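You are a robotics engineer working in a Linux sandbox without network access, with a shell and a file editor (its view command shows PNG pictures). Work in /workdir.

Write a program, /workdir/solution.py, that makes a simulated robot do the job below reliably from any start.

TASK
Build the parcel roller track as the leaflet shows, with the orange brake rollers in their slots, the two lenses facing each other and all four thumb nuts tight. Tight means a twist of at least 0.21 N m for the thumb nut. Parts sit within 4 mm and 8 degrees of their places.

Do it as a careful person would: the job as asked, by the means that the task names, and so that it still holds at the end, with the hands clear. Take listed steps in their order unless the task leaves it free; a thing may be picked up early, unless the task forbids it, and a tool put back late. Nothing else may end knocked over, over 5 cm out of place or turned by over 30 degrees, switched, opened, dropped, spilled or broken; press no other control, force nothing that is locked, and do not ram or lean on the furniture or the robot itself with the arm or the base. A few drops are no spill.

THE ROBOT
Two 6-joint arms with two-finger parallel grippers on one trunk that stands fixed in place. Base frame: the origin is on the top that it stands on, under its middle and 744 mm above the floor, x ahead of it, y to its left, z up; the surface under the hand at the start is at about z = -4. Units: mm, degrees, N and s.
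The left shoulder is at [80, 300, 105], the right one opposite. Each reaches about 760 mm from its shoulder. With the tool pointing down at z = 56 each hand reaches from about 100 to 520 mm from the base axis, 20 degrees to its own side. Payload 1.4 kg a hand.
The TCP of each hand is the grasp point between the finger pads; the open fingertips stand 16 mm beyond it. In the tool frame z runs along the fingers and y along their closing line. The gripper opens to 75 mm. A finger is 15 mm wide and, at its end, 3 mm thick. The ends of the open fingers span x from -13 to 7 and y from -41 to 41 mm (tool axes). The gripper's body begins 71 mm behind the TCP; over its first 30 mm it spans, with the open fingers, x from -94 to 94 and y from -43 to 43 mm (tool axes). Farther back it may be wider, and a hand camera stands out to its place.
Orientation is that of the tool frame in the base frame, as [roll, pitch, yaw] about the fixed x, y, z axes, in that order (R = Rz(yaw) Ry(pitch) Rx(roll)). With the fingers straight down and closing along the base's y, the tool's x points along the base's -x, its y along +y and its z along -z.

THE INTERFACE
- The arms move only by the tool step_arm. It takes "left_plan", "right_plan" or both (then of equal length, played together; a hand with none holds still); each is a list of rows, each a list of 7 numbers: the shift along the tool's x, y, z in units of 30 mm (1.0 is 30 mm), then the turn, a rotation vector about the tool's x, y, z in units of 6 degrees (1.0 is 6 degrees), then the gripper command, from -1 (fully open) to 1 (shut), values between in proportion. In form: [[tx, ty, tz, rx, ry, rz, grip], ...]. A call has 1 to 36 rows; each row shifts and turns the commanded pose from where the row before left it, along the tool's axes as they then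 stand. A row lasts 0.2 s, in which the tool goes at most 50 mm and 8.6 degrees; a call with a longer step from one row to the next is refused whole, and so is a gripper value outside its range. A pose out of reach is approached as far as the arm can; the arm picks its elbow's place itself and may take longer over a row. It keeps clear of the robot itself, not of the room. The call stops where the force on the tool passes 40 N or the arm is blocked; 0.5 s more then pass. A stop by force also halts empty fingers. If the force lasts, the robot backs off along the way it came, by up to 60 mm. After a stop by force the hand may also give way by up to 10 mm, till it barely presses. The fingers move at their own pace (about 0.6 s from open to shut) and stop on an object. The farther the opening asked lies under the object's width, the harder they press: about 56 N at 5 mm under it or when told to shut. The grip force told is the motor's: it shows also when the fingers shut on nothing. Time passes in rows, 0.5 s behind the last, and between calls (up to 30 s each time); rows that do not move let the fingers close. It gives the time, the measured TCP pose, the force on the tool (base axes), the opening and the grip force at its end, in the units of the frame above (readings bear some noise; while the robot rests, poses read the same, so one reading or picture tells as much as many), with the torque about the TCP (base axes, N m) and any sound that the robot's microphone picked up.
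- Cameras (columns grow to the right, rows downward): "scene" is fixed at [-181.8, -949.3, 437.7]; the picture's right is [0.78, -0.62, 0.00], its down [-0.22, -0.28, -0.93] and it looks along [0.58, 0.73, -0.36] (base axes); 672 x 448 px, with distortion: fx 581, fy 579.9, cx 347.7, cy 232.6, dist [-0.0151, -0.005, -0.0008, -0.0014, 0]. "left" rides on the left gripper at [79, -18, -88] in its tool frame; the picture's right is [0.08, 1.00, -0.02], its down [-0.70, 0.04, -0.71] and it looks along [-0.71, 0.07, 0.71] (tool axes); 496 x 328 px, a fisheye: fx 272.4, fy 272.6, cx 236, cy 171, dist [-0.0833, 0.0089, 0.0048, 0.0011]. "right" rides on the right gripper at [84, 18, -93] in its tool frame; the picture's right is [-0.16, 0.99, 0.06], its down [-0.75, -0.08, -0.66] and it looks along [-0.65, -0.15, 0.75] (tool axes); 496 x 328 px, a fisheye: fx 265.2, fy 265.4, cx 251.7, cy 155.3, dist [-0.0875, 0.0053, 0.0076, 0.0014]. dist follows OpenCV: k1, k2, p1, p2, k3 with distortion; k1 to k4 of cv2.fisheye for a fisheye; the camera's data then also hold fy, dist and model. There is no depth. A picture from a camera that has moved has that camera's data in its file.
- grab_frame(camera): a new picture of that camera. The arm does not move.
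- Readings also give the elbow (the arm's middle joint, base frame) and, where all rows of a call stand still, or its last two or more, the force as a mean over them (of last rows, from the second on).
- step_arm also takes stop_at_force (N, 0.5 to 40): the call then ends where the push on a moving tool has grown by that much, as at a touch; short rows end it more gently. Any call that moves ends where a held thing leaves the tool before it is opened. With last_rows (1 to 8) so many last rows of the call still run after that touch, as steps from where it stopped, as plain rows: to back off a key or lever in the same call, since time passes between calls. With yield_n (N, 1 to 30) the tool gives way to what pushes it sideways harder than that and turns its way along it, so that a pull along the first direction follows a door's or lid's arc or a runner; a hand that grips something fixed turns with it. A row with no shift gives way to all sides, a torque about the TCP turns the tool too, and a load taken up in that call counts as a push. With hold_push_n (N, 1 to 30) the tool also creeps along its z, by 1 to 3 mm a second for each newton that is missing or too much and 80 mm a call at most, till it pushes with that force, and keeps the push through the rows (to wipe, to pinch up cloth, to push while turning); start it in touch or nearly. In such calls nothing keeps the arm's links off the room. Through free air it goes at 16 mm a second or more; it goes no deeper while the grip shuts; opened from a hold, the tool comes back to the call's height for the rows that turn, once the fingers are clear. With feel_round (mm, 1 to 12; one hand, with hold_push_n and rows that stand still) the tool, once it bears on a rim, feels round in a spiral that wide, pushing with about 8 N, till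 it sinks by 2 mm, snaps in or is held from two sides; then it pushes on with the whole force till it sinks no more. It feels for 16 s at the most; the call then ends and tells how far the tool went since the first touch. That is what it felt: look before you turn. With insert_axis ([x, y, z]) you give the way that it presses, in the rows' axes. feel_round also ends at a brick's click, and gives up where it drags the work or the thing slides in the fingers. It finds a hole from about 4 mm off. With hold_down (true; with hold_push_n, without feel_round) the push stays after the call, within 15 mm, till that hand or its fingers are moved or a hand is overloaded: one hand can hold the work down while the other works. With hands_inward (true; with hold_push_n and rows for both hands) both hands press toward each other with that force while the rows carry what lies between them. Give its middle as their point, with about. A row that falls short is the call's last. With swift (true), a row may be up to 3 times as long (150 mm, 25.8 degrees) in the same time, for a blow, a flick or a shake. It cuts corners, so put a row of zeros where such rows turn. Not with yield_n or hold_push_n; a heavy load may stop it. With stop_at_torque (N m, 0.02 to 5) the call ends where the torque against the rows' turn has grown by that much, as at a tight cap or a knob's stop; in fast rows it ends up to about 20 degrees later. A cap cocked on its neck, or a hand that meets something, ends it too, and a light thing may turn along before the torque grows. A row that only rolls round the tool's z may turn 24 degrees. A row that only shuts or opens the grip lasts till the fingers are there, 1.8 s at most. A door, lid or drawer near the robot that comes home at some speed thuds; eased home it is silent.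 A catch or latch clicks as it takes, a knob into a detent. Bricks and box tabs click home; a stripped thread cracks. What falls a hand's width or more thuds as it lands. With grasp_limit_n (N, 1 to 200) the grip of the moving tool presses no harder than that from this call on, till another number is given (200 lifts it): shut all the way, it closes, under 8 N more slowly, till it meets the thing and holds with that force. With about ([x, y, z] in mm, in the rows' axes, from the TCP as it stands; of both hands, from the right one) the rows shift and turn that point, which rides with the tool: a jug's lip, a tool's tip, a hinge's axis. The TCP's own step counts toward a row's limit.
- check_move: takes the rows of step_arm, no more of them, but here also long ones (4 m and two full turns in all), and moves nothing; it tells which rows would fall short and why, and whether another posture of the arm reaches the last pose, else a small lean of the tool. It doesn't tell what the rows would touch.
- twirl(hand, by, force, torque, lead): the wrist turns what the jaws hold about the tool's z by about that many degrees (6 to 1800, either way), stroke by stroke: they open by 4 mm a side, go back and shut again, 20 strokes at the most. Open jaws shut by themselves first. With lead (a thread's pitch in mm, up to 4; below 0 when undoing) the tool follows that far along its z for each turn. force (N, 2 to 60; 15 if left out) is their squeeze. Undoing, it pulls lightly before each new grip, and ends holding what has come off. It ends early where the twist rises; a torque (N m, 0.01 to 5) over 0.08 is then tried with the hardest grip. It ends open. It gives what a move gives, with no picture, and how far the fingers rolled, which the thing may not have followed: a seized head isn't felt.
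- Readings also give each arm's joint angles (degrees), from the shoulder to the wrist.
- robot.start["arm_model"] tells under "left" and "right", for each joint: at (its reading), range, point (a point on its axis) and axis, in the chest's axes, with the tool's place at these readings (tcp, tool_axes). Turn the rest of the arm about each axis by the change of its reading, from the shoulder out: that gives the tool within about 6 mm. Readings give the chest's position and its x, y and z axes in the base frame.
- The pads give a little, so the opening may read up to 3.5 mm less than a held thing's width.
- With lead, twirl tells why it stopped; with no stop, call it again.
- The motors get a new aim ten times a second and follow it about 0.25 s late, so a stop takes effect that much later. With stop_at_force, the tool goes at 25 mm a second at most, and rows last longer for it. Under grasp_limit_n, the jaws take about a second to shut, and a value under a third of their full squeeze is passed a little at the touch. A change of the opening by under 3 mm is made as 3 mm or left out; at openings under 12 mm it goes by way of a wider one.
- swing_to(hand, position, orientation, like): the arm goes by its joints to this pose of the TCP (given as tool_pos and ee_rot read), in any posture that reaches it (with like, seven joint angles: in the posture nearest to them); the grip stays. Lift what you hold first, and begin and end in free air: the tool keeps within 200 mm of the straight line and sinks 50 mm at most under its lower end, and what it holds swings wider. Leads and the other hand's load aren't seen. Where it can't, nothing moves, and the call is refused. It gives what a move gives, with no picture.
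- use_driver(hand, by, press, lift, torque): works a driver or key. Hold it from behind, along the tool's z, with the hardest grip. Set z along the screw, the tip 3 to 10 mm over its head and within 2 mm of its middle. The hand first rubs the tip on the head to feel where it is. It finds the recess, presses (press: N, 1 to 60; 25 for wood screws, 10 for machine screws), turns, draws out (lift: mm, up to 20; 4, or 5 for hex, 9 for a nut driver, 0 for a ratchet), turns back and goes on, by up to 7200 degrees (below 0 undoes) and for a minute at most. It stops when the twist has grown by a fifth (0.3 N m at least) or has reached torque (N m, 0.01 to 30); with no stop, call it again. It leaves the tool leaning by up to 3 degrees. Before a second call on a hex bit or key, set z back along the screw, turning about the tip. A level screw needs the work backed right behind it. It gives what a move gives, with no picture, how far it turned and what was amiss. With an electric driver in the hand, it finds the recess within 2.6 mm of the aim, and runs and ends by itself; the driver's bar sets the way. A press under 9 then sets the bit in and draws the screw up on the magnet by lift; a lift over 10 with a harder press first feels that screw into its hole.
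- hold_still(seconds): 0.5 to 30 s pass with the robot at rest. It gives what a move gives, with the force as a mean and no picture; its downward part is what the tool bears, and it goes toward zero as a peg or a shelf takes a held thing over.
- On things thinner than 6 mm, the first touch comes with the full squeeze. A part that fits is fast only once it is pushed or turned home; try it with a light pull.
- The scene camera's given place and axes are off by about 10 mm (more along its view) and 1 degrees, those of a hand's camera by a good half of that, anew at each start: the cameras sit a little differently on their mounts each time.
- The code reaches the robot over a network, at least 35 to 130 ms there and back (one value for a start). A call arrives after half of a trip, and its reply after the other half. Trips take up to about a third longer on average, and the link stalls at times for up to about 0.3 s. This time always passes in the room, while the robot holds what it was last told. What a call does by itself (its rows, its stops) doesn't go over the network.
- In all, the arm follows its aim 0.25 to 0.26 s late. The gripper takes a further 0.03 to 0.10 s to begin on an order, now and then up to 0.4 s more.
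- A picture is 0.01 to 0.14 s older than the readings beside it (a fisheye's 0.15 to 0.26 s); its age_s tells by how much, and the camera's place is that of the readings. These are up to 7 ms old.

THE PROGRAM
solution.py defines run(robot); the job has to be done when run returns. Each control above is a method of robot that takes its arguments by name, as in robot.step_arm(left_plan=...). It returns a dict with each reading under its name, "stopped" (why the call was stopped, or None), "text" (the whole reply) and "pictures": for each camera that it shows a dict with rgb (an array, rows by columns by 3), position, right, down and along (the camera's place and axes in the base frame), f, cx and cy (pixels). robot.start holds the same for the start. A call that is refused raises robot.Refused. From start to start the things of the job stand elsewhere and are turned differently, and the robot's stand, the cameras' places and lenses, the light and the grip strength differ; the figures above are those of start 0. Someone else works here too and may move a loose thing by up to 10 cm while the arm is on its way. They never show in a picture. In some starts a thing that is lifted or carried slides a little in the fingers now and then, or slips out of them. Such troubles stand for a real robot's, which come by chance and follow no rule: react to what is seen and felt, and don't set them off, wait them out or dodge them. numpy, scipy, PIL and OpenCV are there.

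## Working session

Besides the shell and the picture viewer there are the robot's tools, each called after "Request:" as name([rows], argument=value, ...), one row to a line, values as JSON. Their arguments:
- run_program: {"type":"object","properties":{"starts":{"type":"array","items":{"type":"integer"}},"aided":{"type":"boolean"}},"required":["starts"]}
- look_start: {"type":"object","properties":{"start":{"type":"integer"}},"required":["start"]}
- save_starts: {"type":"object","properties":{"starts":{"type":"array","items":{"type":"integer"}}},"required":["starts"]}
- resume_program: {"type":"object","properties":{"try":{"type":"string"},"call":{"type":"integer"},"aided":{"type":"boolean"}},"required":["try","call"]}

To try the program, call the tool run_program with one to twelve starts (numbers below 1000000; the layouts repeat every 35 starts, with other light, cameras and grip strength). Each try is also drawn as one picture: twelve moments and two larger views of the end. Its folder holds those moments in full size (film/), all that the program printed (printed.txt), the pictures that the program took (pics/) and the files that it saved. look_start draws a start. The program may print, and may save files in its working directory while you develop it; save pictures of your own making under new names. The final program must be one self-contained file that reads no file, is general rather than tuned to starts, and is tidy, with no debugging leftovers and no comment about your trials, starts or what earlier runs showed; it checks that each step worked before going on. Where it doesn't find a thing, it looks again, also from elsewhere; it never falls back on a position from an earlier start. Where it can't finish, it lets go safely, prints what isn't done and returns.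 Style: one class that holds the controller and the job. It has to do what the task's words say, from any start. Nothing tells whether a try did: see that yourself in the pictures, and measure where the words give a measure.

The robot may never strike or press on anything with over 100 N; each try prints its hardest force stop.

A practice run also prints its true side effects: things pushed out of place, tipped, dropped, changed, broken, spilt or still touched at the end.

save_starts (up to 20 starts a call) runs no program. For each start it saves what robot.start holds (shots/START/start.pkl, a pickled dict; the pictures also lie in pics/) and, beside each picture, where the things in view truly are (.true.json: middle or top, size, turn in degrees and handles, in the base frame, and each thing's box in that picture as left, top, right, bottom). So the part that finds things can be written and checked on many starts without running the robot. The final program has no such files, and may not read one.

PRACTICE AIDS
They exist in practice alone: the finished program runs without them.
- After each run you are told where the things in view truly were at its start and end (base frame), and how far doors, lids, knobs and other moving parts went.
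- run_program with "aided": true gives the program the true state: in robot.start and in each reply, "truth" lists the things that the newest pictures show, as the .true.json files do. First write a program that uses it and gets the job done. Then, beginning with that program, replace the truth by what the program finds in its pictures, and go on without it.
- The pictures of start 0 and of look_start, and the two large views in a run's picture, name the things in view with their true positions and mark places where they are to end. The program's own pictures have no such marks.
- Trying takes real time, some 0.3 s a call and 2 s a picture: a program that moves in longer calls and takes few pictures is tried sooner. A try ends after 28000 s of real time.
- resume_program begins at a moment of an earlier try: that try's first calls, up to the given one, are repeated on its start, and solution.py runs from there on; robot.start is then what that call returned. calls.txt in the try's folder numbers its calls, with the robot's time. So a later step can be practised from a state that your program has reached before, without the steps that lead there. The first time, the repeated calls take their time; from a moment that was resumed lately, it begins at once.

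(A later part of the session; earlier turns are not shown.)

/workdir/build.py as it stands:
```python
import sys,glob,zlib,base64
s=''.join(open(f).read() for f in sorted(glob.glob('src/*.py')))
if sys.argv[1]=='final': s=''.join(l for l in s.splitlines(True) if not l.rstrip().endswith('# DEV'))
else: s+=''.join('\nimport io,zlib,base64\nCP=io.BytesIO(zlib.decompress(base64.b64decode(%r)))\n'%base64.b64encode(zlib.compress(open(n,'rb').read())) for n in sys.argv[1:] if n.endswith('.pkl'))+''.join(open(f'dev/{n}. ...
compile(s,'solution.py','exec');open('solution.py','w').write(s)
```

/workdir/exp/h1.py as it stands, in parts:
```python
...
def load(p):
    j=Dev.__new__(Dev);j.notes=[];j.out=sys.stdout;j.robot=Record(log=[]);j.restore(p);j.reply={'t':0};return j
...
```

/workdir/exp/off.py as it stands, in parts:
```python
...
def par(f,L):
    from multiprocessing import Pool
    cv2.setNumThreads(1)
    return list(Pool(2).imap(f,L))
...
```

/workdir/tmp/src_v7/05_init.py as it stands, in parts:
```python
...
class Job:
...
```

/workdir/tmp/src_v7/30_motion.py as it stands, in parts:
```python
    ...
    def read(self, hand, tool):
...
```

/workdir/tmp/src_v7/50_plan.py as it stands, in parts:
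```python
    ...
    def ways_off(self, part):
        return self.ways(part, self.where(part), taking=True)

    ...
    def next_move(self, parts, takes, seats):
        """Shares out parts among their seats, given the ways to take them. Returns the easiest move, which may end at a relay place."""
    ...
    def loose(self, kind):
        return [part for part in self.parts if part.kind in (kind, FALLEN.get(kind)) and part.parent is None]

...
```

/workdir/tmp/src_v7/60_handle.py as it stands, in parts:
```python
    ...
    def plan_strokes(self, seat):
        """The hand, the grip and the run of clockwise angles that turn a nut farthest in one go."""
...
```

```bash
cd /workdir; head -c 29000 src/60_handle.py
```

```text
    # ---- Handling

    def set_grip(self, hand, width, wait=True):
        arm = self.arm[hand]
        arm.grip = float(np.clip(1 - 2 * width / FULL_OPENING, -1, 1))
        if wait:
            self.order("step_arm", **{hand + "_plan": [[0] * 6 + [arm.grip]] * 3})

    def shut(self, hand, force=200):
        self.arm[hand].grip = 1.0
        self.order("step_arm", **{hand + "_plan": [[0] * 6 + [1.0]] * 6}, grasp_limit_n=force)

    def go(self, hand, posture):
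        """Travels to a posture, with the other arm at rest."""
        self.rest(OTHER[hand])
        self.travel(hand, posture)

    def rest(self, hand):
        if np.abs(self.posture(hand) - REST[hand]).max() > 8:
            self.travel(hand, REST[hand])

    def above(self, hand, tool, most):
        """The posture as high over a tool pose as the arm reaches, up to a given height."""
        postures = self.posture_for(hand, self.eased(hand, np.array([pose([0, 0, lift]) @ tool for lift in np.arange(most, -1, -3)])))
        postures = postures[np.isfinite(postures[:, 0])]
        if not len(postures):
            raise Trouble(f"out of the {hand} arm's reach")
        return postures[0]

    def rise(self, hand, height):
        self.glide(hand, pose([0, 0, height]) @ self.tool(hand), step=6, free=False)

    def press(self, hand, push):
        self.follow(hand, [self.posture(hand)], rest=3, free=False, push=push)

    def settle(self, hand, goal, point, weights, tolerance, tries, free=True):
        goal = self.eased(hand, goal)
        for _ in range(tries):
            if np.linalg.norm(weights * self.miss(hand, goal, point)) < tolerance:
                break
            self.steer(hand, goal, point, weights, free)

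    def confirm(self, hand, part):
        """Looks whether a part that no hand holds is about where it is thought to be.

        A beam looks alike all along, so one that has moved is sought afresh from where its ends show.
        """
        before = self.where(part)
        self.look(hand, part)
        if part.parent is self.base:
            self.follow_base(hand)
        if part.share == 0:
            self.look(hand, part)
        if part.share == 0 or part.kind in BEAMS and part.parent is None and self.moved(part, before) > 7:
            self.lose(part)

    def pick(self, move):
        hand, part, fit = move.hand, move.part, FITS[move.part.kind]
        arm, width = self.arm[hand], fit.width * self.size

        def aim(lift=0.0):
            return pose([0, 0, lift]) @ self.where(part) @ move.take @ move.grip

        if np.isinf(move.cost):
            self.lose(part, "can't be taken from where it lies")
        gap = np.nan_to_num(self.room(hand, part, aim()[None], width + 8)[0])
        self.snags.append(aim())  # till it has worked
        self.set_grip(hand, width + np.clip(4 + gap, 7, 16), wait=False)
        self.go(hand, self.above(hand, aim(), 65))
        self.confirm(hand, part)
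        for _ in range(3):
            self.glide(hand, aim(part.mesh.high[2] * self.size - move.grip[2, 3] + 22))
            self.confirm(hand, part)
            self.settle(hand, aim(self.tool(hand)[2, 3] - aim()[2, 3]), PADS, np.array([0.6, 0.6, 0.3, 0.1, 0.1, 0.3]), 1.0, tries=3)
            self.glide(hand, aim(), step=5, free=False)
            self.settle(hand, aim(), PADS, np.array([1, 1, 0.8, 0.3, 0.3, 0.6]), 1.3, tries=4)
            self.say("at grip", part.share, self.miss(hand, aim(), PADS))  # DEV
            if np.linalg.norm(self.miss(hand, aim(), PADS)[:3]) < 3.5:
                break
        else:
            self.lose(part, "can't be reached by the fingers")
        self.shut(hand)
        self.say("width", arm.width, width)  # DEV
        if not -4.5 < arm.width - width < 4:
            self.lose(part, "isn't gripped squarely")
        self.snags.pop()
        if part.kind == "bar" and arm.width > width + 0.35:
            part.kind, part.mesh = FALLEN["bar"], self.meshes[FALLEN["bar"]]
            raise Trouble("the bar lies on its side")
        self.take_over(move)
        self.rise(hand, 50)
        self.look(hand)
        self.say("held", part.share, self.mean[part.delta])  # DEV

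    def stand_up(self, beam, seats):
        """Lifts a fallen beam and passes it to the other hand, which takes it by its sides. Returns that hand's move."""
        take, kind = self.ways_off(beam), seats[0].kind
        self.pick(self.transfer(beam, None, take, take))
        giver, taker = beam.parent, OTHER[beam.parent]
        self.recast(beam, kind)
        try:
            ways = self.ways_from(giver)
            move = self.next_move([beam], [ways], seats)
            if np.isinf(move.cost):
                raise Trouble(f"the {kind} can't be passed on")
            self.say("== pass", kind, move.hand, move.cost, move.grip[:3, 2], move.grip[:3, 3], self.gaps[move.choice], ways.postures[move.choice], bool(move.seat.parent))  # DEV
            self.go(giver, ways.postures[move.choice])
            self.receive(move)
        finally:
            if self.arm[giver].held:
                self.recast(beam, FALLEN[kind])
            idle = taker if self.arm[giver].held else giver
            self.set_grip(idle, self.arm[idle].width + 18)
            self.glide(idle, self.tool(idle) @ pose([0, 0, -70]))
        return move

    def receive(self, move):
        """Takes a beam out of the other hand."""
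        hand, beam = move.hand, move.part
        width = FITS[beam.kind].width * self.size

        def aim(back):
            return self.where(beam) @ move.take @ move.grip @ pose([0, 0, -back])

        start = self.above(hand, aim(70), 0)
        self.say("meet", start, self.clearance(hand, start[None]))  # DEV
        if self.clearance(hand, start[None])[0] < 10:
            raise Trouble("the arms are in each other's way")
        self.set_grip(hand, 2 * width, wait=False)
        self.travel(hand, start)
        for back in (60, 40):
            self.glide(hand, aim(back))
            self.look(hand, beam)
            self.say("offered", beam.share, self.mean[beam.delta])  # DEV
        if not beam.share:
            raise Trouble(f"the {beam.kind} isn't seen in the other hand")
        self.glide(hand, aim(0), step=5, free=False)
        self.look(hand, beam)
        self.settle(hand, aim(0), PADS, np.array([1, 1, 1, 0.3, 0.3, 0.3]), 1.3, tries=4)
        self.say("at grip", beam.share, self.mean[beam.delta], self.miss(hand, aim(0), PADS))  # DEV
        self.shut(hand)
        self.say("width", self.arm[hand].width, width)  # DEV
        if abs(self.arm[hand].width - width) > 3 or np.linalg.norm(self.miss(hand, aim(0), PADS)[:3]) > 5:
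            raise Trouble(f"the {beam.kind} isn't gripped squarely")
        self.arm[OTHER[hand]].held = None
        self.take_over(move)

    def rake(self, nut):
        """Draws a nut nearer with shut fingers that reach out aslant over its far edge. Tells whether they can.

        The stroke is too short to roll the nut over.
        """
        hand = self.nearer(self.where(nut)[:3, 3])[0]
        x, y, _ = self.where(nut)[:3, 3] - self.arm[hand].foot
        angles = box(range(-36, 37, 4), np.r_[113:118, 119:150:3], (-98, -90, -82, 82, 90, 98))
        edge = pose(self.size * nut.mesh.high * (1, 0, 1) + (3, 0, 0))
        tools = np.array([pose(turn=rot([0, 0, np.degrees(np.arctan2(y, x)) + yaw])) @ edge
                          @ pose(turn=rot([0, pitch, 0]) @ rot([0, 0, roll])) for yaw, pitch, roll in angles])

        def aims(lift):
            return pose(apply(self.where(nut), [0, 0, lift])) @ tools @ pose([-2.5, 0, -FINGER[0][0]])

        costs = self.effort(hand, nut, aims(0), 20, -FITS["nut"].width * self.size)
        costs += np.abs(np.abs(angles) - (0, 150, 90)) @ (0.1, 0.25, 0.4)
        best = costs.argmin()
        self.say("== rake", hand, angles[best], costs[best], self.where(nut)[:2, 3], self.reply["t"])  # DEV
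        if np.isinf(costs[best]):
            return False
        self.set_grip(hand, 0, wait=False)
        self.go(hand, self.above(hand, aims(0)[best], 45))
        self.confirm(hand, nut)
        self.glide(hand, aims(14)[best])
        self.confirm(hand, nut)
        self.settle(hand, aims(10)[best], PADS, np.array([0.6, 0.6, 0.3, 0.1, 0.1, 0.1]), 0.8, tries=4)
        self.glide(hand, aims(-2)[best], step=3, free=False)
        self.press(hand, 2)
        self.say("on nut", self.miss(hand, aims(0)[best], PADS))  # DEV
        stroke = pose(-20 * unit(tools[best, :3, 2] * (1, 1, 0)))
        self.glide(hand, stroke @ self.tool(hand), step=3, free=False, push=1.5)
        self.say("raked", self.miss(hand, stroke @ aims(0)[best], PADS))  # DEV
        self.rise(hand, 45)
        before = self.where(nut)
        self.attach(nut, None, pose([0, 0, -self.bench]) @ stroke @ before, self.lying("nut", 2))
        if not self.rematch(self.snap(hand), nut, (0, 6, 12, 20)) or self.moved(nut, before) < 5:
            self.lose(nut, "didn't follow the fingers")
        return True

    def take_over(self, move):
        """Lets a part ride on the hand that has shut on it, centred and squared by the pads."""
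        part, meant = move.part, move.grip[:3, :3].T
        found = inverse(self.tool(move.hand)) @ self.where(part) @ self.variants(part.kind)[0]
        turns = rotvec(found[:, :3, :3] @ meant.T)
        off = turns[np.linalg.norm(turns, axis=1).argmin()]
        centre, turn = self.size * np.array([0, 0, FITS[part.kind].height]), rot([0, off[1], 0]) @ meant
        self.attach(part, move.hand, pose(apply(found[0], centre) * (1, 0, 1) - turn @ centre, turn), np.zeros(6))
        self.allow_slip(part, [1, 0.6, 1, 0.7 + 0.2 * abs(off[0]), 1.5, 0.5 + 0.2 * abs(off[2])])
        self.arm[move.hand].held = part
        self.loosen(self.arm[move.hand].bias, [0.6, 0.2, 0.6, 0.5, 0.4, 0.1], keep=0.0)

    def hold(self, move):
        return inverse(self.tool(move.hand)) @ self.where(move.part)

    def aim(self, move, lift):
        """The tool's pose that has the held part so high over its seat."""
        over = pose([0, 0, lift]) @ self.seat_pose(move.seat) @ move.aside @ move.put
        return self.eased(move.hand, over @ inverse(self.hold(move)))

    def ends(self, part):
        return np.outer([-0.92, 0.92], [part.mesh.high[0] * self.size, 0, 0])

    def offsets(self, move):
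        """How far both ends of a part are from where they belong."""
        ends = self.ends(move.part)
        return apply(self.where(move.part), ends) - apply(self.seat_pose(move.seat) @ move.put, ends)

    def pin(self, move):
        """Notes that both ends of the held part are guided by the studs."""
        (frame, slopes), (_, below) = self.frame(move.part), self.frame(self.base)
        rows = [adjoint(pose(-end))[:2] @ (slopes - below) for end in apply(frame, self.ends(move.part))]
        self.observe(np.vstack(rows), -self.offsets(move)[:, :2].ravel(), np.full(4, 0.5))

    def watch(self, move):
        """Brings the free hand to where it sees the held part's nearer end and its seat from the side. Tells whether it could."""
        hand, sight = OTHER[move.hand], self.where(self.arm[move.hand].camera)[:3, 2]
        end = max(apply(self.where(move.part), self.ends(move.part)), key=lambda point: SIDE[hand] * point[1])
        across = np.degrees(np.arctan2(sight[1], sight[0])) + self.random.normal([90, -90], 15)
        return any(self.view([hand], end, distance, 35, across) for distance in (190, 270))

    def line_up(self, move, lift, tolerance, tries, free=True):
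        """Steers the held part to a height over its seat, minding most what the seat leaves least room for."""
        lever = np.radians(move.part.mesh.high[0])
        weights = np.array([1, 1, 0.3, *[max(0.3 * lever, 0.4)] * 2, 0.05 if move.part.kind == "nut" else max(lever, 0.3)])
        self.settle(move.hand, self.aim(move, lift), self.hold(move)[:3, 3], weights, tolerance, tries, free)

    def sunk(self, move, lift):
        """Whether both ends of the held part have come down to about a height, at once or after another nudge."""
        for nudges in (0, 1):
            self.line_up(move, lift, 0, nudges, free=False)
            for hand in move.watchers:
                self.look(hand)
            self.show(f"sunk{lift:.0f}", move)  # DEV
            if self.offsets(move)[:, 2].max() < lift + 4:
                return True
        return False

    def guess_seat(self, move):
        """Where beside its estimate the seat most likely is, given the places where the part has come down without going in."""
        draws = self.random.normal(size=(200, 3))
        asides = np.array([pose([x, y, 0], rot([0, 0, turn / 5])) for x, y, turn in draws])
        gaps = apply(asides @ move.put, self.ends(move.part))[:, None] - move.misses
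        odds = (1 - 0.8 * np.exp(-0.7 * np.square(gaps[..., :2]).sum(3).max(2))).prod(1) * np.exp(-0.3 * np.square(draws).sum(1))
        return asides[odds.argmax()]

    def engage(self, move, attempt):
        """Lines the held part up over its seat and lowers it till the seat guides it. Tells whether it went in."""
        hand, part = move.hand, move.part
        entry, bottom = FITS[part.kind].entry * self.size, NUT.start * self.size * (part.kind == "nut")
        move.aside = self.guess_seat(move) if move.misses else np.eye(4)
        self.glide(hand, self.aim(move, entry + 9), step=5, free=not attempt)
        self.look(hand)
        self.follow_base(hand)
        self.show("near", move)  # DEV
        if part.kind in (*BEAMS, "stop") and not attempt or attempt % 3 == 2:
            move.watchers = [hand, OTHER[hand]][:1 + self.watch(move)]
            self.show(f"watch{len(move.watchers)}", move)  # DEV
        self.line_up(move, entry + 4, 1.2, 3)
        for watcher in move.watchers:
            self.look(watcher)
        self.line_up(move, entry + 4, 0.8, 6)
        self.show("set", move)  # DEV
        self.line_up(move, entry - 3, 0, 1, free=False)
        self.show("in", move)  # DEV
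        for depth in (7, 16)[:1 + (part.kind in BEAMS)]:
            self.glide(hand, self.aim(move, max(entry - depth, bottom)), step=3, free=False)
            if not self.sunk(move, max(entry - depth, bottom)):
                move.misses.append(apply(inverse(self.seat_pose(move.seat)) @ self.where(part), self.ends(part)))
                return False
        return True

    def bottom_out(self, move):
        """Lowers the part that its seat guides and presses it home. Tells whether it went all the way down."""
        hand, bottom = move.hand, NUT.start * self.size * (move.part.kind == "nut")
        if move.part.kind in BEAMS:
            self.pin(move)
        move.aside = np.eye(4)
        for push, tolerance in ((4, 2.5), (8, 3), (14, 4.9 * self.size if bottom else 4)):
            self.glide(hand, self.aim(move, bottom - 2), step=5, free=False)
            self.press(hand, push)
            self.look(hand)
            self.show("down", move)  # DEV
            heights = self.offsets(move)[:, 2] - bottom
            if heights.mean() < tolerance and heights.max() < tolerance + 2:
                return True
        return False

    def let_go(self, move):
        hand, part, width = move.hand, move.part, FITS[move.part.kind].width * self.size
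        gap = np.nan_to_num(self.room(hand, part, self.tool(hand)[None], width)[0])
        self.arm[hand].held = None
        self.set_grip(hand, width + np.clip(gap + 1, 4, 12))
        height = NUT.start * (part.kind == "nut" and move.seat.parent is not None)
        self.attach(part, move.seat.parent, pose([0, 0, height]) @ move.seat.local, np.zeros(6))
        self.doubt(part, 1.5)
        self.rise(hand, 55)
        self.confirm(hand, part)

    def set_down(self, move):
        """Leaves the held part on the bench."""
        self.go(move.hand, self.above(move.hand, self.aim(move, 0), 45))
        self.look(move.hand)
        self.glide(move.hand, self.aim(move, 8), step=6)
        self.glide(move.hand, self.aim(move, -2), step=3, free=False)
        self.press(move.hand, 4)
        self.let_go(move)

    def place(self, move):
        """Puts the held part into its seat. What sits on the studs isn't lifted again, since it would jam."""
        hand, part, seat = move.hand, move.part, move.seat
        self.go(hand, self.above(hand, self.aim(move, FITS[part.kind].entry * self.size), 30))
        self.look(hand)
        self.follow_base(hand)
        self.show("hover", move)  # DEV
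        for attempt in range(9):
            placed = self.engage(move, attempt) and (self.bottom_out(move) or part.kind in BEAMS)
            self.doubt(self.base, 0.4)
            if placed:
                break
        else:
            self.snags.append(self.aim(move, 0))
            raise Trouble(f"the {part.kind} doesn't go in")
        self.let_go(move)
        self.say("after", attempt, part.share, self.mean[part.delta], "base", self.mean[self.base.delta])  # DEV
        seat.part = part
        if part.kind != "nut":
            self.inspect(seat)
            seat.done = True

    def inspect(self, seat):
        """Makes sure that a part sits in its seat, looking from more sides while that is in doubt. If not, it counts as loose.

        How deep an upright part has gone shows only from the side.
        """
        part, ends = seat.part, self.ends(seat.part)
        heading = yaw_of(self.where(part)) + np.array([0, 180])

        def seated():
            return (np.abs(apply(inverse(self.seat_pose(seat)) @ self.where(part), ends) - ends) < (4.5, 3.3, 3.3)).all()

        if part.kind not in UPRIGHTS and seated():
            return
        for bearing in (55, -55, 90, 25):
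            middle = apply(self.where(part), [0, 0, part.mesh.high[2] / 2])
            self.view(self.nearer(middle), middle, 200, 35, heading + bearing, part)
            self.say("inspect", part.share, self.mean[part.delta])  # DEV
            if part.share != 0 and seated():
                return
        self.attach(part, None, pose([0, 0, -self.bench]) @ self.where(part), np.ones(6))
        seat.part, seat.done = None, False
        raise Trouble(f"the {part.kind} doesn't sit right")

    # ---- Screwing

    def plan_strokes(self, seat):
        """The hand, the grip and the run of clockwise angles that turn a nut farthest in one go."""
        (grips, awkward), yaws, options = self.grips("nut"), np.arange(0, -360, -5), []
        tools = self.seat_pose(seat) @ np.array([pose(turn=rot([0, 0, yaw])) for yaw in yaws]) @ grips[:, None]
        for hand, number in product(HANDS, np.flatnonzero(awkward < 1)):
            blocked = np.flatnonzero(np.tile(self.effort(hand, seat.part, tools[number], 12, NUT.spare) > 7, 2))
            first, count = blocked[np.diff(blocked).argmax()] + 1, np.diff(blocked).max() - 1
            options.append((count - 6 * awkward[number], hand, grips[number], -5.0 * np.arange(first, first + count)))
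        _, hand, grip, run = max(options, key=lambda option: option[0])
        if len(run) < 10:
            raise Trouble("no hand can turn the nut")
        return hand, grip, run

    def wrench(self, hand, postures):
        """Turns on in small steps with a hard grip while the twist rises. Tells whether the nut is tight."""
        self.shut(hand)
        shift = self.arm[hand].joints - self.posture(hand)
        for step, posture in enumerate(postures[1:] - postures[0] + self.posture(hand)):
            self.send(hand, posture[None] + shift + 0.8 * FRICTION * np.clip((posture - self.posture(hand)) / 0.2, -1, 1))
            twist = abs(self.reply[hand + "_torque"][2])
            self.say("wrench", self.reply[hand + "_torque"], self.reply[hand + "_ft_force"], posture - self.posture(hand))  # DEV
            if twist > NUT.tight or step > 3 and twist < NUT.snug:
                break
        return twist > NUT.tight

    def tighten(self, seat):
        """Runs a nut down its stud in strokes, with a grip so light that it slips before the thread is harmed."""
        nut, (hand, grip, run) = seat.part, self.plan_strokes(seat)
        opening, turned, snug = FITS["nut"].width * self.size + NUT.spare, 0.0, False
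        self.say("== strokes", hand, grip[:3, 2], run[[0, -1]])  # DEV

        def height():
            return self.where(nut)[2, 3] - self.seat_pose(seat)[2, 3]

        def tools(yaws):
            lift = np.clip(height(), 0, NUT.start * self.size + 3) + 2
            return self.seat_pose(seat) @ np.array([pose([0, 0, lift], rot([0, 0, yaw])) for yaw in yaws]) @ grip

        def path(yaws):
            postures = self.posture_for(hand, self.eased(hand, tools(yaws)))
            return postures[np.isfinite(postures[:, 0])]

        self.set_grip(hand, opening, wait=False)
        self.go(hand, self.above(hand, tools(run)[0], 40))
        self.confirm(hand, nut)
        self.glide(hand, tools(run)[0], step=5)
        while not seat.done and turned < 2 * 360 * NUT.start / NUT.pitch:
            self.settle(hand, tools(run)[0], PADS, np.array([1, 1, 0.7, 0.2, 0.2, 0.05]), 1.2, tries=3)
            if snug or height() < 1.5:
                seat.done = self.wrench(hand, path(np.arange(run[0], run[-1], -2.5)[:30]))
            if not seat.done:
                self.shut(hand, NUT.squeeze)
                first = np.linalg.norm(tools(run)[:, :3, 0] - self.tool(hand)[:3, 0], axis=1).argmin()
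                stroke = np.linspace(run[first], run[-1], int((run[first] - run[-1]) / 7.5) + 2)
                snug = not self.follow(hand, path(stroke[1:]), rest=0, free=False, push=2, stop_at_torque=NUT.snug)
                turned += run[0] - run[-1]
                self.say("stroke", snug, turned, self.miss(hand, tools(run)[-1], PADS), self.arm[hand].width)  # DEV
            self.follow(hand, [self.posture(hand)], rest=0, free=False)
            self.set_grip(hand, opening)
            if not seat.done:
                last = np.linalg.norm(tools(run)[:, :3, 0] - self.tool(hand)[:3, 0], axis=1).argmin()
                self.follow(hand, path(np.linspace(run[last], run[0], int((run[0] - run[last]) / 7.5) + 2)), free=False)
                self.anchor(hand, self.arm[hand].aim)
            self.loosen(nut.delta, [0, 0, 0.7, 0, 0, 0])
            self.doubt(self.base, 0.2)
            self.confirm(hand, nut)
            self.say("  nut", nut.share, height(), self.mean[self.base.delta])  # DEV
        self.rise(hand, 45)
        if not seat.done:
            raise Trouble("a nut doesn't get tight")
```

```bash
cd /workdir; tail -c +29001 src/60_handle.py; cat src/70_job.py src/90_run.py
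```

```text
    # ---- The job

    def advance(self, step):
        """Does the next piece of work of one of the leaflet's steps."""
        seats = [seat for seat in step if not seat.done]
        kind = seats[0].kind
        seats = [seat for seat in seats if seat.kind == kind]
        for seat in seats:
            if seat.part:
                self.tighten(seat)
                return
        if len(self.loose(kind)) < len(seats):
            self.search_for(kind, len(seats) - len(self.loose(kind)))
        if not (parts := self.loose(kind)):
            raise Trouble(f"no {kind} is seen")
        if kind in BLOCKS:
            self.face_lens(parts[0])
        if upright := [part for part in parts if part.kind == kind]:
            move = self.next_move(upright, [self.ways_off(part) for part in upright], seats)
            self.say("==", kind, move.hand, move.cost, move.grip[:3, 2], move.grip[:3, 3], self.where(move.part)[:2, 3], "to", move.seat.local[:2, 3], bool(move.seat.parent), "t", self.reply["t"])  # DEV
            if kind == "nut" and self.ways_off(move.part).costs.min() > 8 and self.rake(move.part):
                return
            self.pick(move)
        else:
            move = self.stand_up(parts[0], seats)
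        if move.seat.parent:
            self.place(move)
        else:
            self.set_down(move)

    def free_hands(self):
        """Sets down whatever the hands hold, opens them and lifts them clear."""
        for hand, arm in self.arm.items():
            if part := arm.held:
                self.rise(hand, 45)
                for spot in islice(self.spots(part), 60):
                    moves = [Record(hand=hand, part=part, seat=spot, put=put, aside=np.eye(4)) for put in self.variants(part.kind)[0]]
                    costs = self.effort(hand, part, np.array([self.aim(move, 0) for move in moves]), 25, 8)
                    if costs.min() < 6:
                        self.set_down(moves[costs.argmin()])
                        if part.kind in UPRIGHTS:
                            break
                        self.lose(part, "was set down, to be sought afresh")
            elif self.tool(hand)[2, 3] < 110:
                self.set_grip(hand, arm.width + 7)
                self.rise(hand, 50)

    def build(self):
        """Works through the leaflet. After a mishap it frees the hands and takes the work up again, as long as that gets on."""
        mishaps, most = 0, 0
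        while mishaps < 12:
            try:
                if self.steps:
                    self.free_hands()
                else:
                    self.survey()
                for step in self.steps:
                    while not all(seat.done for seat in step):
                        self.checkpoint(step[0].kind)  # DEV
                        self.advance(step)
                return
            except (Trouble, self.robot.Refused) as trouble:
                self.say("TROUBLE", trouble)  # DEV
                print("Mishap:", trouble)
                done = sum(seat.done for seat in sum(self.steps, []))
                mishaps, most = 1 + mishaps * (done <= most), max(done, most)

    def finish(self):
        """Takes the hands away and tells what isn't done."""
        for action in (self.free_hands, lambda: self.rest("left"), lambda: self.rest("right")):
            with suppress(Trouble, self.robot.Refused):
                action()
        undone = [seat.kind for seat in sum(self.steps, []) if not seat.done] if self.steps else ["everything"]
        print("Not done: " + ", ".join(undone) if undone else "The track is built.")


def run(robot):
    job = Job(robot)
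    try:
        job.build()
    finally:
        job.finish()
```

```bash
cd /workdir; sed -n 1,30p exp/h1.py; ls runs/037_start157 | head -50; cat dev/common.py | head -70; cat dev/full.py; cat dev/topple.py
```

```text
exec(open('exp/off.py').read())
def load(p):
    j=Dev.__new__(Dev);j.notes=[];j.out=sys.stdout;j.robot=Record(log=[]);j.restore(p);j.reply={'t':0};return j
def one(p):
    out=[]
    for flip in (0,180):
        j=load(p);kind=p.split('_')[-1][:-4];seats=[s for s in sum(j.steps,[]) if s.kind==kind and not s.done];b=j.loose(kind)[0]
        b.kind=FALLEN[kind];b.mesh=j.meshes[b.kind];j.attach(b,None,b.local@nudge(j.mean[b.delta])@pose(turn=rot([0,0,flip])),np.ones(6))
        take=j.ways_off(b);m=j.transfer(b,None,take,take)
        if np.isinf(m.cost): out.append(f'{p[5:]} {flip} NO TAKE');continue
        h=m.hand;T=j.where(b)@m.take@m.grip;j.arm[h].joints=j.arm[h].joints+j.posture_for(h,T)-j.posture(h);j.arm[OTHER[h]].joints=REST[OTHER[h]]
        j.take_over(m);j.arm[h].width=FITS[b.kind].width*j.size;j.arm[h].fingers.mesh=finger_mesh(round(j.arm[h].width));j.arm[h].joints=j.arm[h].joints+j.above(h,T,50)-j.posture(h)
        j.recast(b,kind);t=time.time();w=j.ways_from(h);mv=j.next_move([b],[w],seats)
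        if np.isinf(mv.cost): out.append(f'{p[5:]} {flip} {h} NO PASS {np.isfinite(w.costs).sum()}');continue
        q=w.postures[mv.choice];r1=j.route(h,q) is not None;j.arm[h].joints=j.arm[h].joints+q-j.posture(h);s=j.above(mv.hand,j.where(b)@mv.take@mv.grip@pose([0,0,-70]),0)
        out.append(f'{p[14:17]} {kind} {flip} {h} {m.cost:.1f} x{m.grip[0,3]:.0f} t{m.grip[0,2]:.1f}| {mv.cost:.1f} {bool(mv.seat.parent)} x{mv.grip[0,3]:.0f} t{mv.grip[0,2]:.1f} {np.round(j.gaps[mv.choice])} cl {j.clearance(mv.hand,s[None])[0]:.0f} route {r1} {j.route(mv.hand,s) is not None} z {j.tool(h)[2,2]:.1f} x {j.where(b)[2,0]:.1f} {time.time()-t:.0f}s')
    return '\n'.join(out)
if __name__=='__main__' and 'h1' in sys.argv[0]:
    L=['runs/037_start162/cp_0505_bar.pkl']+[sorted(glob.glob(d+f'/cp_*_{k}.pkl'))[1] for d in sorted(glob.glob('runs/037_*'))[:int(sys.argv[1])] for k in ('rail','bar')]
    print('\n'.join(par(one,L)))
calls.txt
cp_0118_rail.pkl
cp_0155_rail.pkl
cp_0199_roller.pkl
cp_0228_roller.pkl
cp_0256_roller.pkl
cp_0285_roller.pkl
cp_0315_roller.pkl
cp_0344_roller.pkl
cp_0372_brake.pkl
cp_0401_brake.pkl
cp_0428_bar.pkl
cp_0465_bar.pkl
cp_0504_nut.pkl
cp_0538_nut.pkl
cp_0666_nut.pkl
cp_0697_nut.pkl
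cp_0820_nut.pkl
cp_0858_nut.pkl
cp_0974_nut.pkl
cp_1036_nut.pkl
cp_1159_reflector.pkl
cp_1192_reflector.pkl
cp_1242_reflector.pkl
cp_1296_reflector.pkl
cp_1349_reflector.pkl
cp_1403_reflector.pkl
cp_1461_reflector.pkl
cp_1518_reflector.pkl
cp_1575_reflector.pkl
cp_1632_reflector.pkl
cp_1662_reflector.pkl
cp_1697_reflector.pkl
cp_1743_end.pkl
film
film.png
pics
printed.txt
rec.pkl
say.txt
solution.py


import pickle, time, traceback, sys, os
np.set_printoptions(precision=2, suppress=True, linewidth=200)
KN = {'track base': 'base', 'slotted rail': 'rail', 'guide bar': 'bar', 'roller': 'roller', 'brake roller': 'brake', 'end stop': 'stop', 'light sensor': 'sensor', 'reflector': 'reflector', 'thumb nut': 'nut'}


OUT = [sys.stdout]


class Spy:
    def __init__(s, robot):
        s.r, s.start, s.Refused, s.log, s.truth = robot, robot.start, robot.Refused, [], robot.start.get('truth')

    def __getattr__(s, name):
        def f(**k):
            try: r = getattr(s.r, name)(**k)
            except s.Refused as e:
                s.log.append((name, k, str(e))); print(len(s.log), 'REFUSED', name, str(e)[:200]); raise
            s.log.append((name, k, {a: b for a, b in r.items() if a != 'pictures'})); s.truth = r.get('truth', s.truth); s.last = r
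            extra = {a: b for a, b in r.items() if b is not None and not a.startswith(('left_', 'right_', 'chest')) and a not in ('t', 'text', 'pictures', 'truth') and 'allow a turn' not in a and 'stopped in' not in a}
            if extra and name != 'grab_frame': print(len(s.log), 'EXTRA', name, str(extra)[:300], file=OUT[0], flush=True)
            return r
        return f


class Dev(Job):
    def __init__(self, robot):
        self.notes = []; self.out = open('say.txt', 'w') if hasattr(robot, 'step_arm') else sys.stdout; OUT[0] = self.out
        if 'CP' in globals(): self.robot = Spy(robot); self.reply = robot.start
        else: super().__init__(Spy(robot))

    def note(self, what, **k): self.notes.append(dict(what=what, call=len(self.robot.log), tag=getattr(self, 'tag', ''), **k))
    def say(self, *a): print(len(self.robot.log), *[round(x, 2) if isinstance(x, float) else x for x in a], file=self.out, flush=True)
    def checkpoint(self, name, **more):
        import types
        class P(pickle.Pickler):
            def reducer_override(s, o): return (types.SimpleNamespace, (), vars(o)) if isinstance(o, Record) else NotImplemented
        n = len(self.robot.log) + getattr(self, 'n0', 0)
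        with open(f'cp_{n:04d}_{name}.pkl', 'wb') as f: P(f).dump(({k: v for k, v in vars(self).items() if k not in ('robot', 'out', 'notes', 'album', 'reply', 'trials')} | dict(n0=n), more))
    def restore(self, path):
        class U(pickle.Unpickler):
            def find_class(s, m, n): return Record if n == 'SimpleNamespace' else super().find_class(m, n)
        st, more = U(open(path, 'rb') if isinstance(path, str) else path).load(); vars(self).update(st); self.meshes = {k: mesh(v) for k, v in kit_solids().items()}; return Record(**more)
    def report(self, *a): pass
    def show(self, what, m):
        (F, sl), bs = self.frame(m.part), self.frame(self.base)[1]
        M = np.array([adjoint(pose(-p))[:2] @ (sl - bs) for p in apply(F, self.ends(m.part))]); sd = np.sqrt(np.einsum('pij,jk,pik->p', M, self.cov, M))
        self.say(what, self.offsets(m).ravel().round(1), 'sd', sd.max().round(1), 'sh', np.array([m.part.share or 0, self.base.share or 0]), self.mean[m.part.delta].round(1), self.mean[self.arm[m.hand].bias][[0, 2, 4]].round(1), self.reply.get(m.hand + '_ft_force', ''))
    def snap(self, hand):
        s = super().snap(hand); self.note('snap', hand=hand, mean=self.mean.copy(), held=[a.held and [p is a.held for p in self.parts].index(True) for a in self.arm.values()], stance=[x[:3] for x in s.stance], widths=[a.width for a in self.arm.values()], parts=[(p.kind, 'base' if p.parent is self.base and p is not self.base else p.parent, p.local, p.delta) for p in self.parts]); return s
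    def look(self, hand, *a):
        s = super().look(hand, *a); self.notes[-1].update(after=self.mean.copy(), shares=[p.share for p in self.parts], points=[p.points for p in self.parts]); return s
    def save(self): pickle.dump(dict(log=self.robot.log, notes=self.notes, start={a: b for a, b in self.robot.start.items() if a != 'pictures'}), open('rec.pkl', 'wb'))


def run(robot):
    j = Dev(robot)
    try: main(j)
    except Exception: traceback.print_exc(file=sys.stdout)
    j.save()
def main(j):
    if 'CP' in globals(): j.restore(CP)
    t=time.time();j.build();j.finish();j.checkpoint('end');j.say('real',time.time()-t,'cpu',time.process_time())
def main(j):
    place = Job.place; j.survey(); j.steps = [j.steps[0], j.steps[3]]; hit = set(); R = np.random.default_rng(int(j.size * 1e4))
    def place2(self, move):
        n = sum(s.done for s in sum(self.steps, []))
        if n not in hit:
            hit.add(n); h = move.hand; F = self.where(move.part); H = self.hold(move); F[2, 3] = self.bench + 22
            for s in R.permutation([-1, 1]):
                T = F @ pose(turn=rot([s * (36 if move.part.kind == 'rail' else 50), 0, 0])) @ inverse(H); q = self.posture_for(h, T)
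                if np.isfinite(q[0]) and self.clearance(h, q[None])[0] > 6:
                    self.glide(h, T); self.set_grip(h, 44); self.glide(h, T @ pose([0, 0, -45])); print(len(self.robot.log), 'TIPPED', move.part.kind); self.shut(h); break
        place(self, move)
    Job.place = place2
    j.build(); j.finish()
```

```bash
cd /workdir; cat > exp/g9.py <<'EOF'
exec(open('exp/h1.py').read().split("def one")[0])
def one(d):
    out=[]
    G=Job.guard_gap
    cps=sorted(glob.glob(d+'/cp_*_nut.pkl'))
    for p in cps:
        j=load(p);seats=[s for s in j.steps[4] if s.part and not s.done]
        if not seats: continue
        r=[]
        for g in (lambda s,h,q,o:np.full(len(q),999.),G):
            Job.guard_gap=g
            try: h,grip,run=j.plan_strokes(seats[0]);r.append(f'{h[0]}{len(run)*5}')
            except Exception as e: r.append('X'+str(e)[:20])
        out.append('/'.join(r))
    Job.guard_gap=G
    # moves
    ch=[]
    for p in sorted(glob.glob(d+'/cp_*.pkl')):
        if p.endswith('end.pkl'): continue
        j=load(p);step=[st for st in j.steps if not all(s.done for s in st)][0]
        seats=[s for s in step if not s.done];kind=seats[0].kind;seats=[s for s in seats if s.kind==kind]
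        if any(s.part for s in seats) or not j.loose(kind) or kind in('roller','brake') and len(seats)>1: continue
        r=[]
        for g in (lambda s,h,q,o:np.full(len(q),999.),G):
            Job.guard_gap=g;j.random=np.random.default_rng(0)
            ps=j.loose(kind);m=j.next_move(ps,[j.ways_off(x) for x in ps],seats);r.append((m.cost,m.hand[0],bool(m.seat.parent)))
        if r[1][0]>r[0][0]+2 or r[0][2]!=r[1][2]: ch.append(f'{kind}:{r[0][0]:.1f}{r[0][1]}{"" if r[0][2] else "R"}>{r[1][0]:.1f}{r[1][1]}{"" if r[1][2] else "R"}')
    return d[5:]+' '+' '.join(out)+' | '+' '.join(ch[:6])
if __name__=='__main__':
    print('\n'.join(par(one,sorted(glob.glob('runs/03[57]_*')))))
EOF
OMP_NUM_THREADS=1 timeout 570 python3 exp/g9.py
```

```text
035_start140 l255/l255 l235/l235 r245/r245 r270/r260 | 
035_start141 l265/l265 r260/r260 l250/l250 r240/r215 | 
035_start142 l260/l260 r260/r260 r265/r225 l245/l245 | 
035_start143 l235/l235 r230/r230 l250/l250 r250/r250 | 
035_start144 l245/l245 r250/r250 r250/r250 r265/r230 l230/l230 | 
035_start145 r240/r240 l230/l230 r260/r260 r235/r235 | sensor:3.1l>6.7l
035_start150 l240/l240 l260/l260 r250/r250 r230/r230 | sensor:9.8l>12.9r
035_start154 r240/r240 r260/r260 l235/l235 l260/l260 | 
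035_start155 r145/r135 r250/r250 r235/r235 r240/r240 | nut:4.5l>12.1l
035_start156 l255/l255 l280/l260 r250/r250 r235/r235 | reflector:12.7lR>19.8lR
035_start159 l265/l265 l250/l250 r245/r245 r270/r270 | sensor:2.3l>4.4l
035_start163 r250/r250 r245/r245 l250/l250 l230/l230 | 
037_start146 l240/l240 l260/l260 r110/r110 r245/r245 | 
037_start147 r255/r255 l275/l250 l270/l250 l255/l255 r235/r235 | sensor:2.3l>6.6l
037_start148 l240/l240 l250/l250 r275/r270 r250/r250 | 
037_start149 l270/l265 l260/l260 r270/r270 r245/r245 | 
037_start151 l245/l245 r260/r260 l240/l240 r245/r245 | 
037_start152 l250/l250 r235/r235 l240/l240 r255/r255 | 
037_start153 l240/l240 l250/l250 l235/l235 l110/l80 | 
037_start157 l235/l235 l270/l260 r255/r255 r230/r230 | sensor:1.9l>21.9lR
037_start158 l270/l250 l250/l250 l250/l250 l235/l235 | 
037_start160 l255/l220 l245/l245 l240/l240 l225/l225 | 
037_start161 l245/l245 r235/r235 r250/r250 l270/l270 | 
037_start162  | 
```

```bash
cd /workdir; python3 build.py full; for s in 182 188 192 191 190 185 180 227 181 179; do echo -n "$s:$((s%35)) "; done; cat exp/sum.py
```

```text
182:7 188:13 192:17 191:16 190:15 185:10 180:5 227:17 181:6 179:4 # per-run digest of say.txt: kind[hand] seconds, attempts, jumps of the held part
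import sys,re,glob,numpy as np
for d in sorted(sum((glob.glob(f'runs/{a}*') for a in sys.argv[1:]),[])):
    L=open(d+'/say.txt').read().splitlines();out=[];last=None;t0=None
    if len(L)<3: continue
    for l in L:
        w=l.split()
        if len(w)<2: continue
        if w[1]=='==' and w[2]!='strokes':
            t=float(w[-1]);out.append(f'{w[2][:3]}');last=None
        elif w[1]=='after':
            if w[2]!='0': out[-1]+=f'*{w[2]}@{w[0]}'
        elif w[1]=='TROUBLE':
            m=f"!{' '.join(w[2:])[4:34]}"
            if not out or m not in out[-1]: out.append(f'{w[0]}{m}!')
        elif w[1] in('inspect','BASE'): out[-1]+=f'({w[1]}@{w[0]})'
        elif w[1]=='held' or ' sd ' in l:
            B=re.findall(r'\[([^\]]*)\]',l);v=np.array(B[0 if w[1]=='held' else 2].split(),float)
            dv=v-(0 if last is None else last);last=v
            if np.abs(dv).max()>2.5: out[-1]+=f"<{w[0]}{w[1]} {' '.join(f'{x:.0f}' for x in dv[[0,1,2,4]]+0.0).replace('-0','0')}>"
    print(d[5:],' '.join(out)[:1500],L[-1][:40]);print()
```

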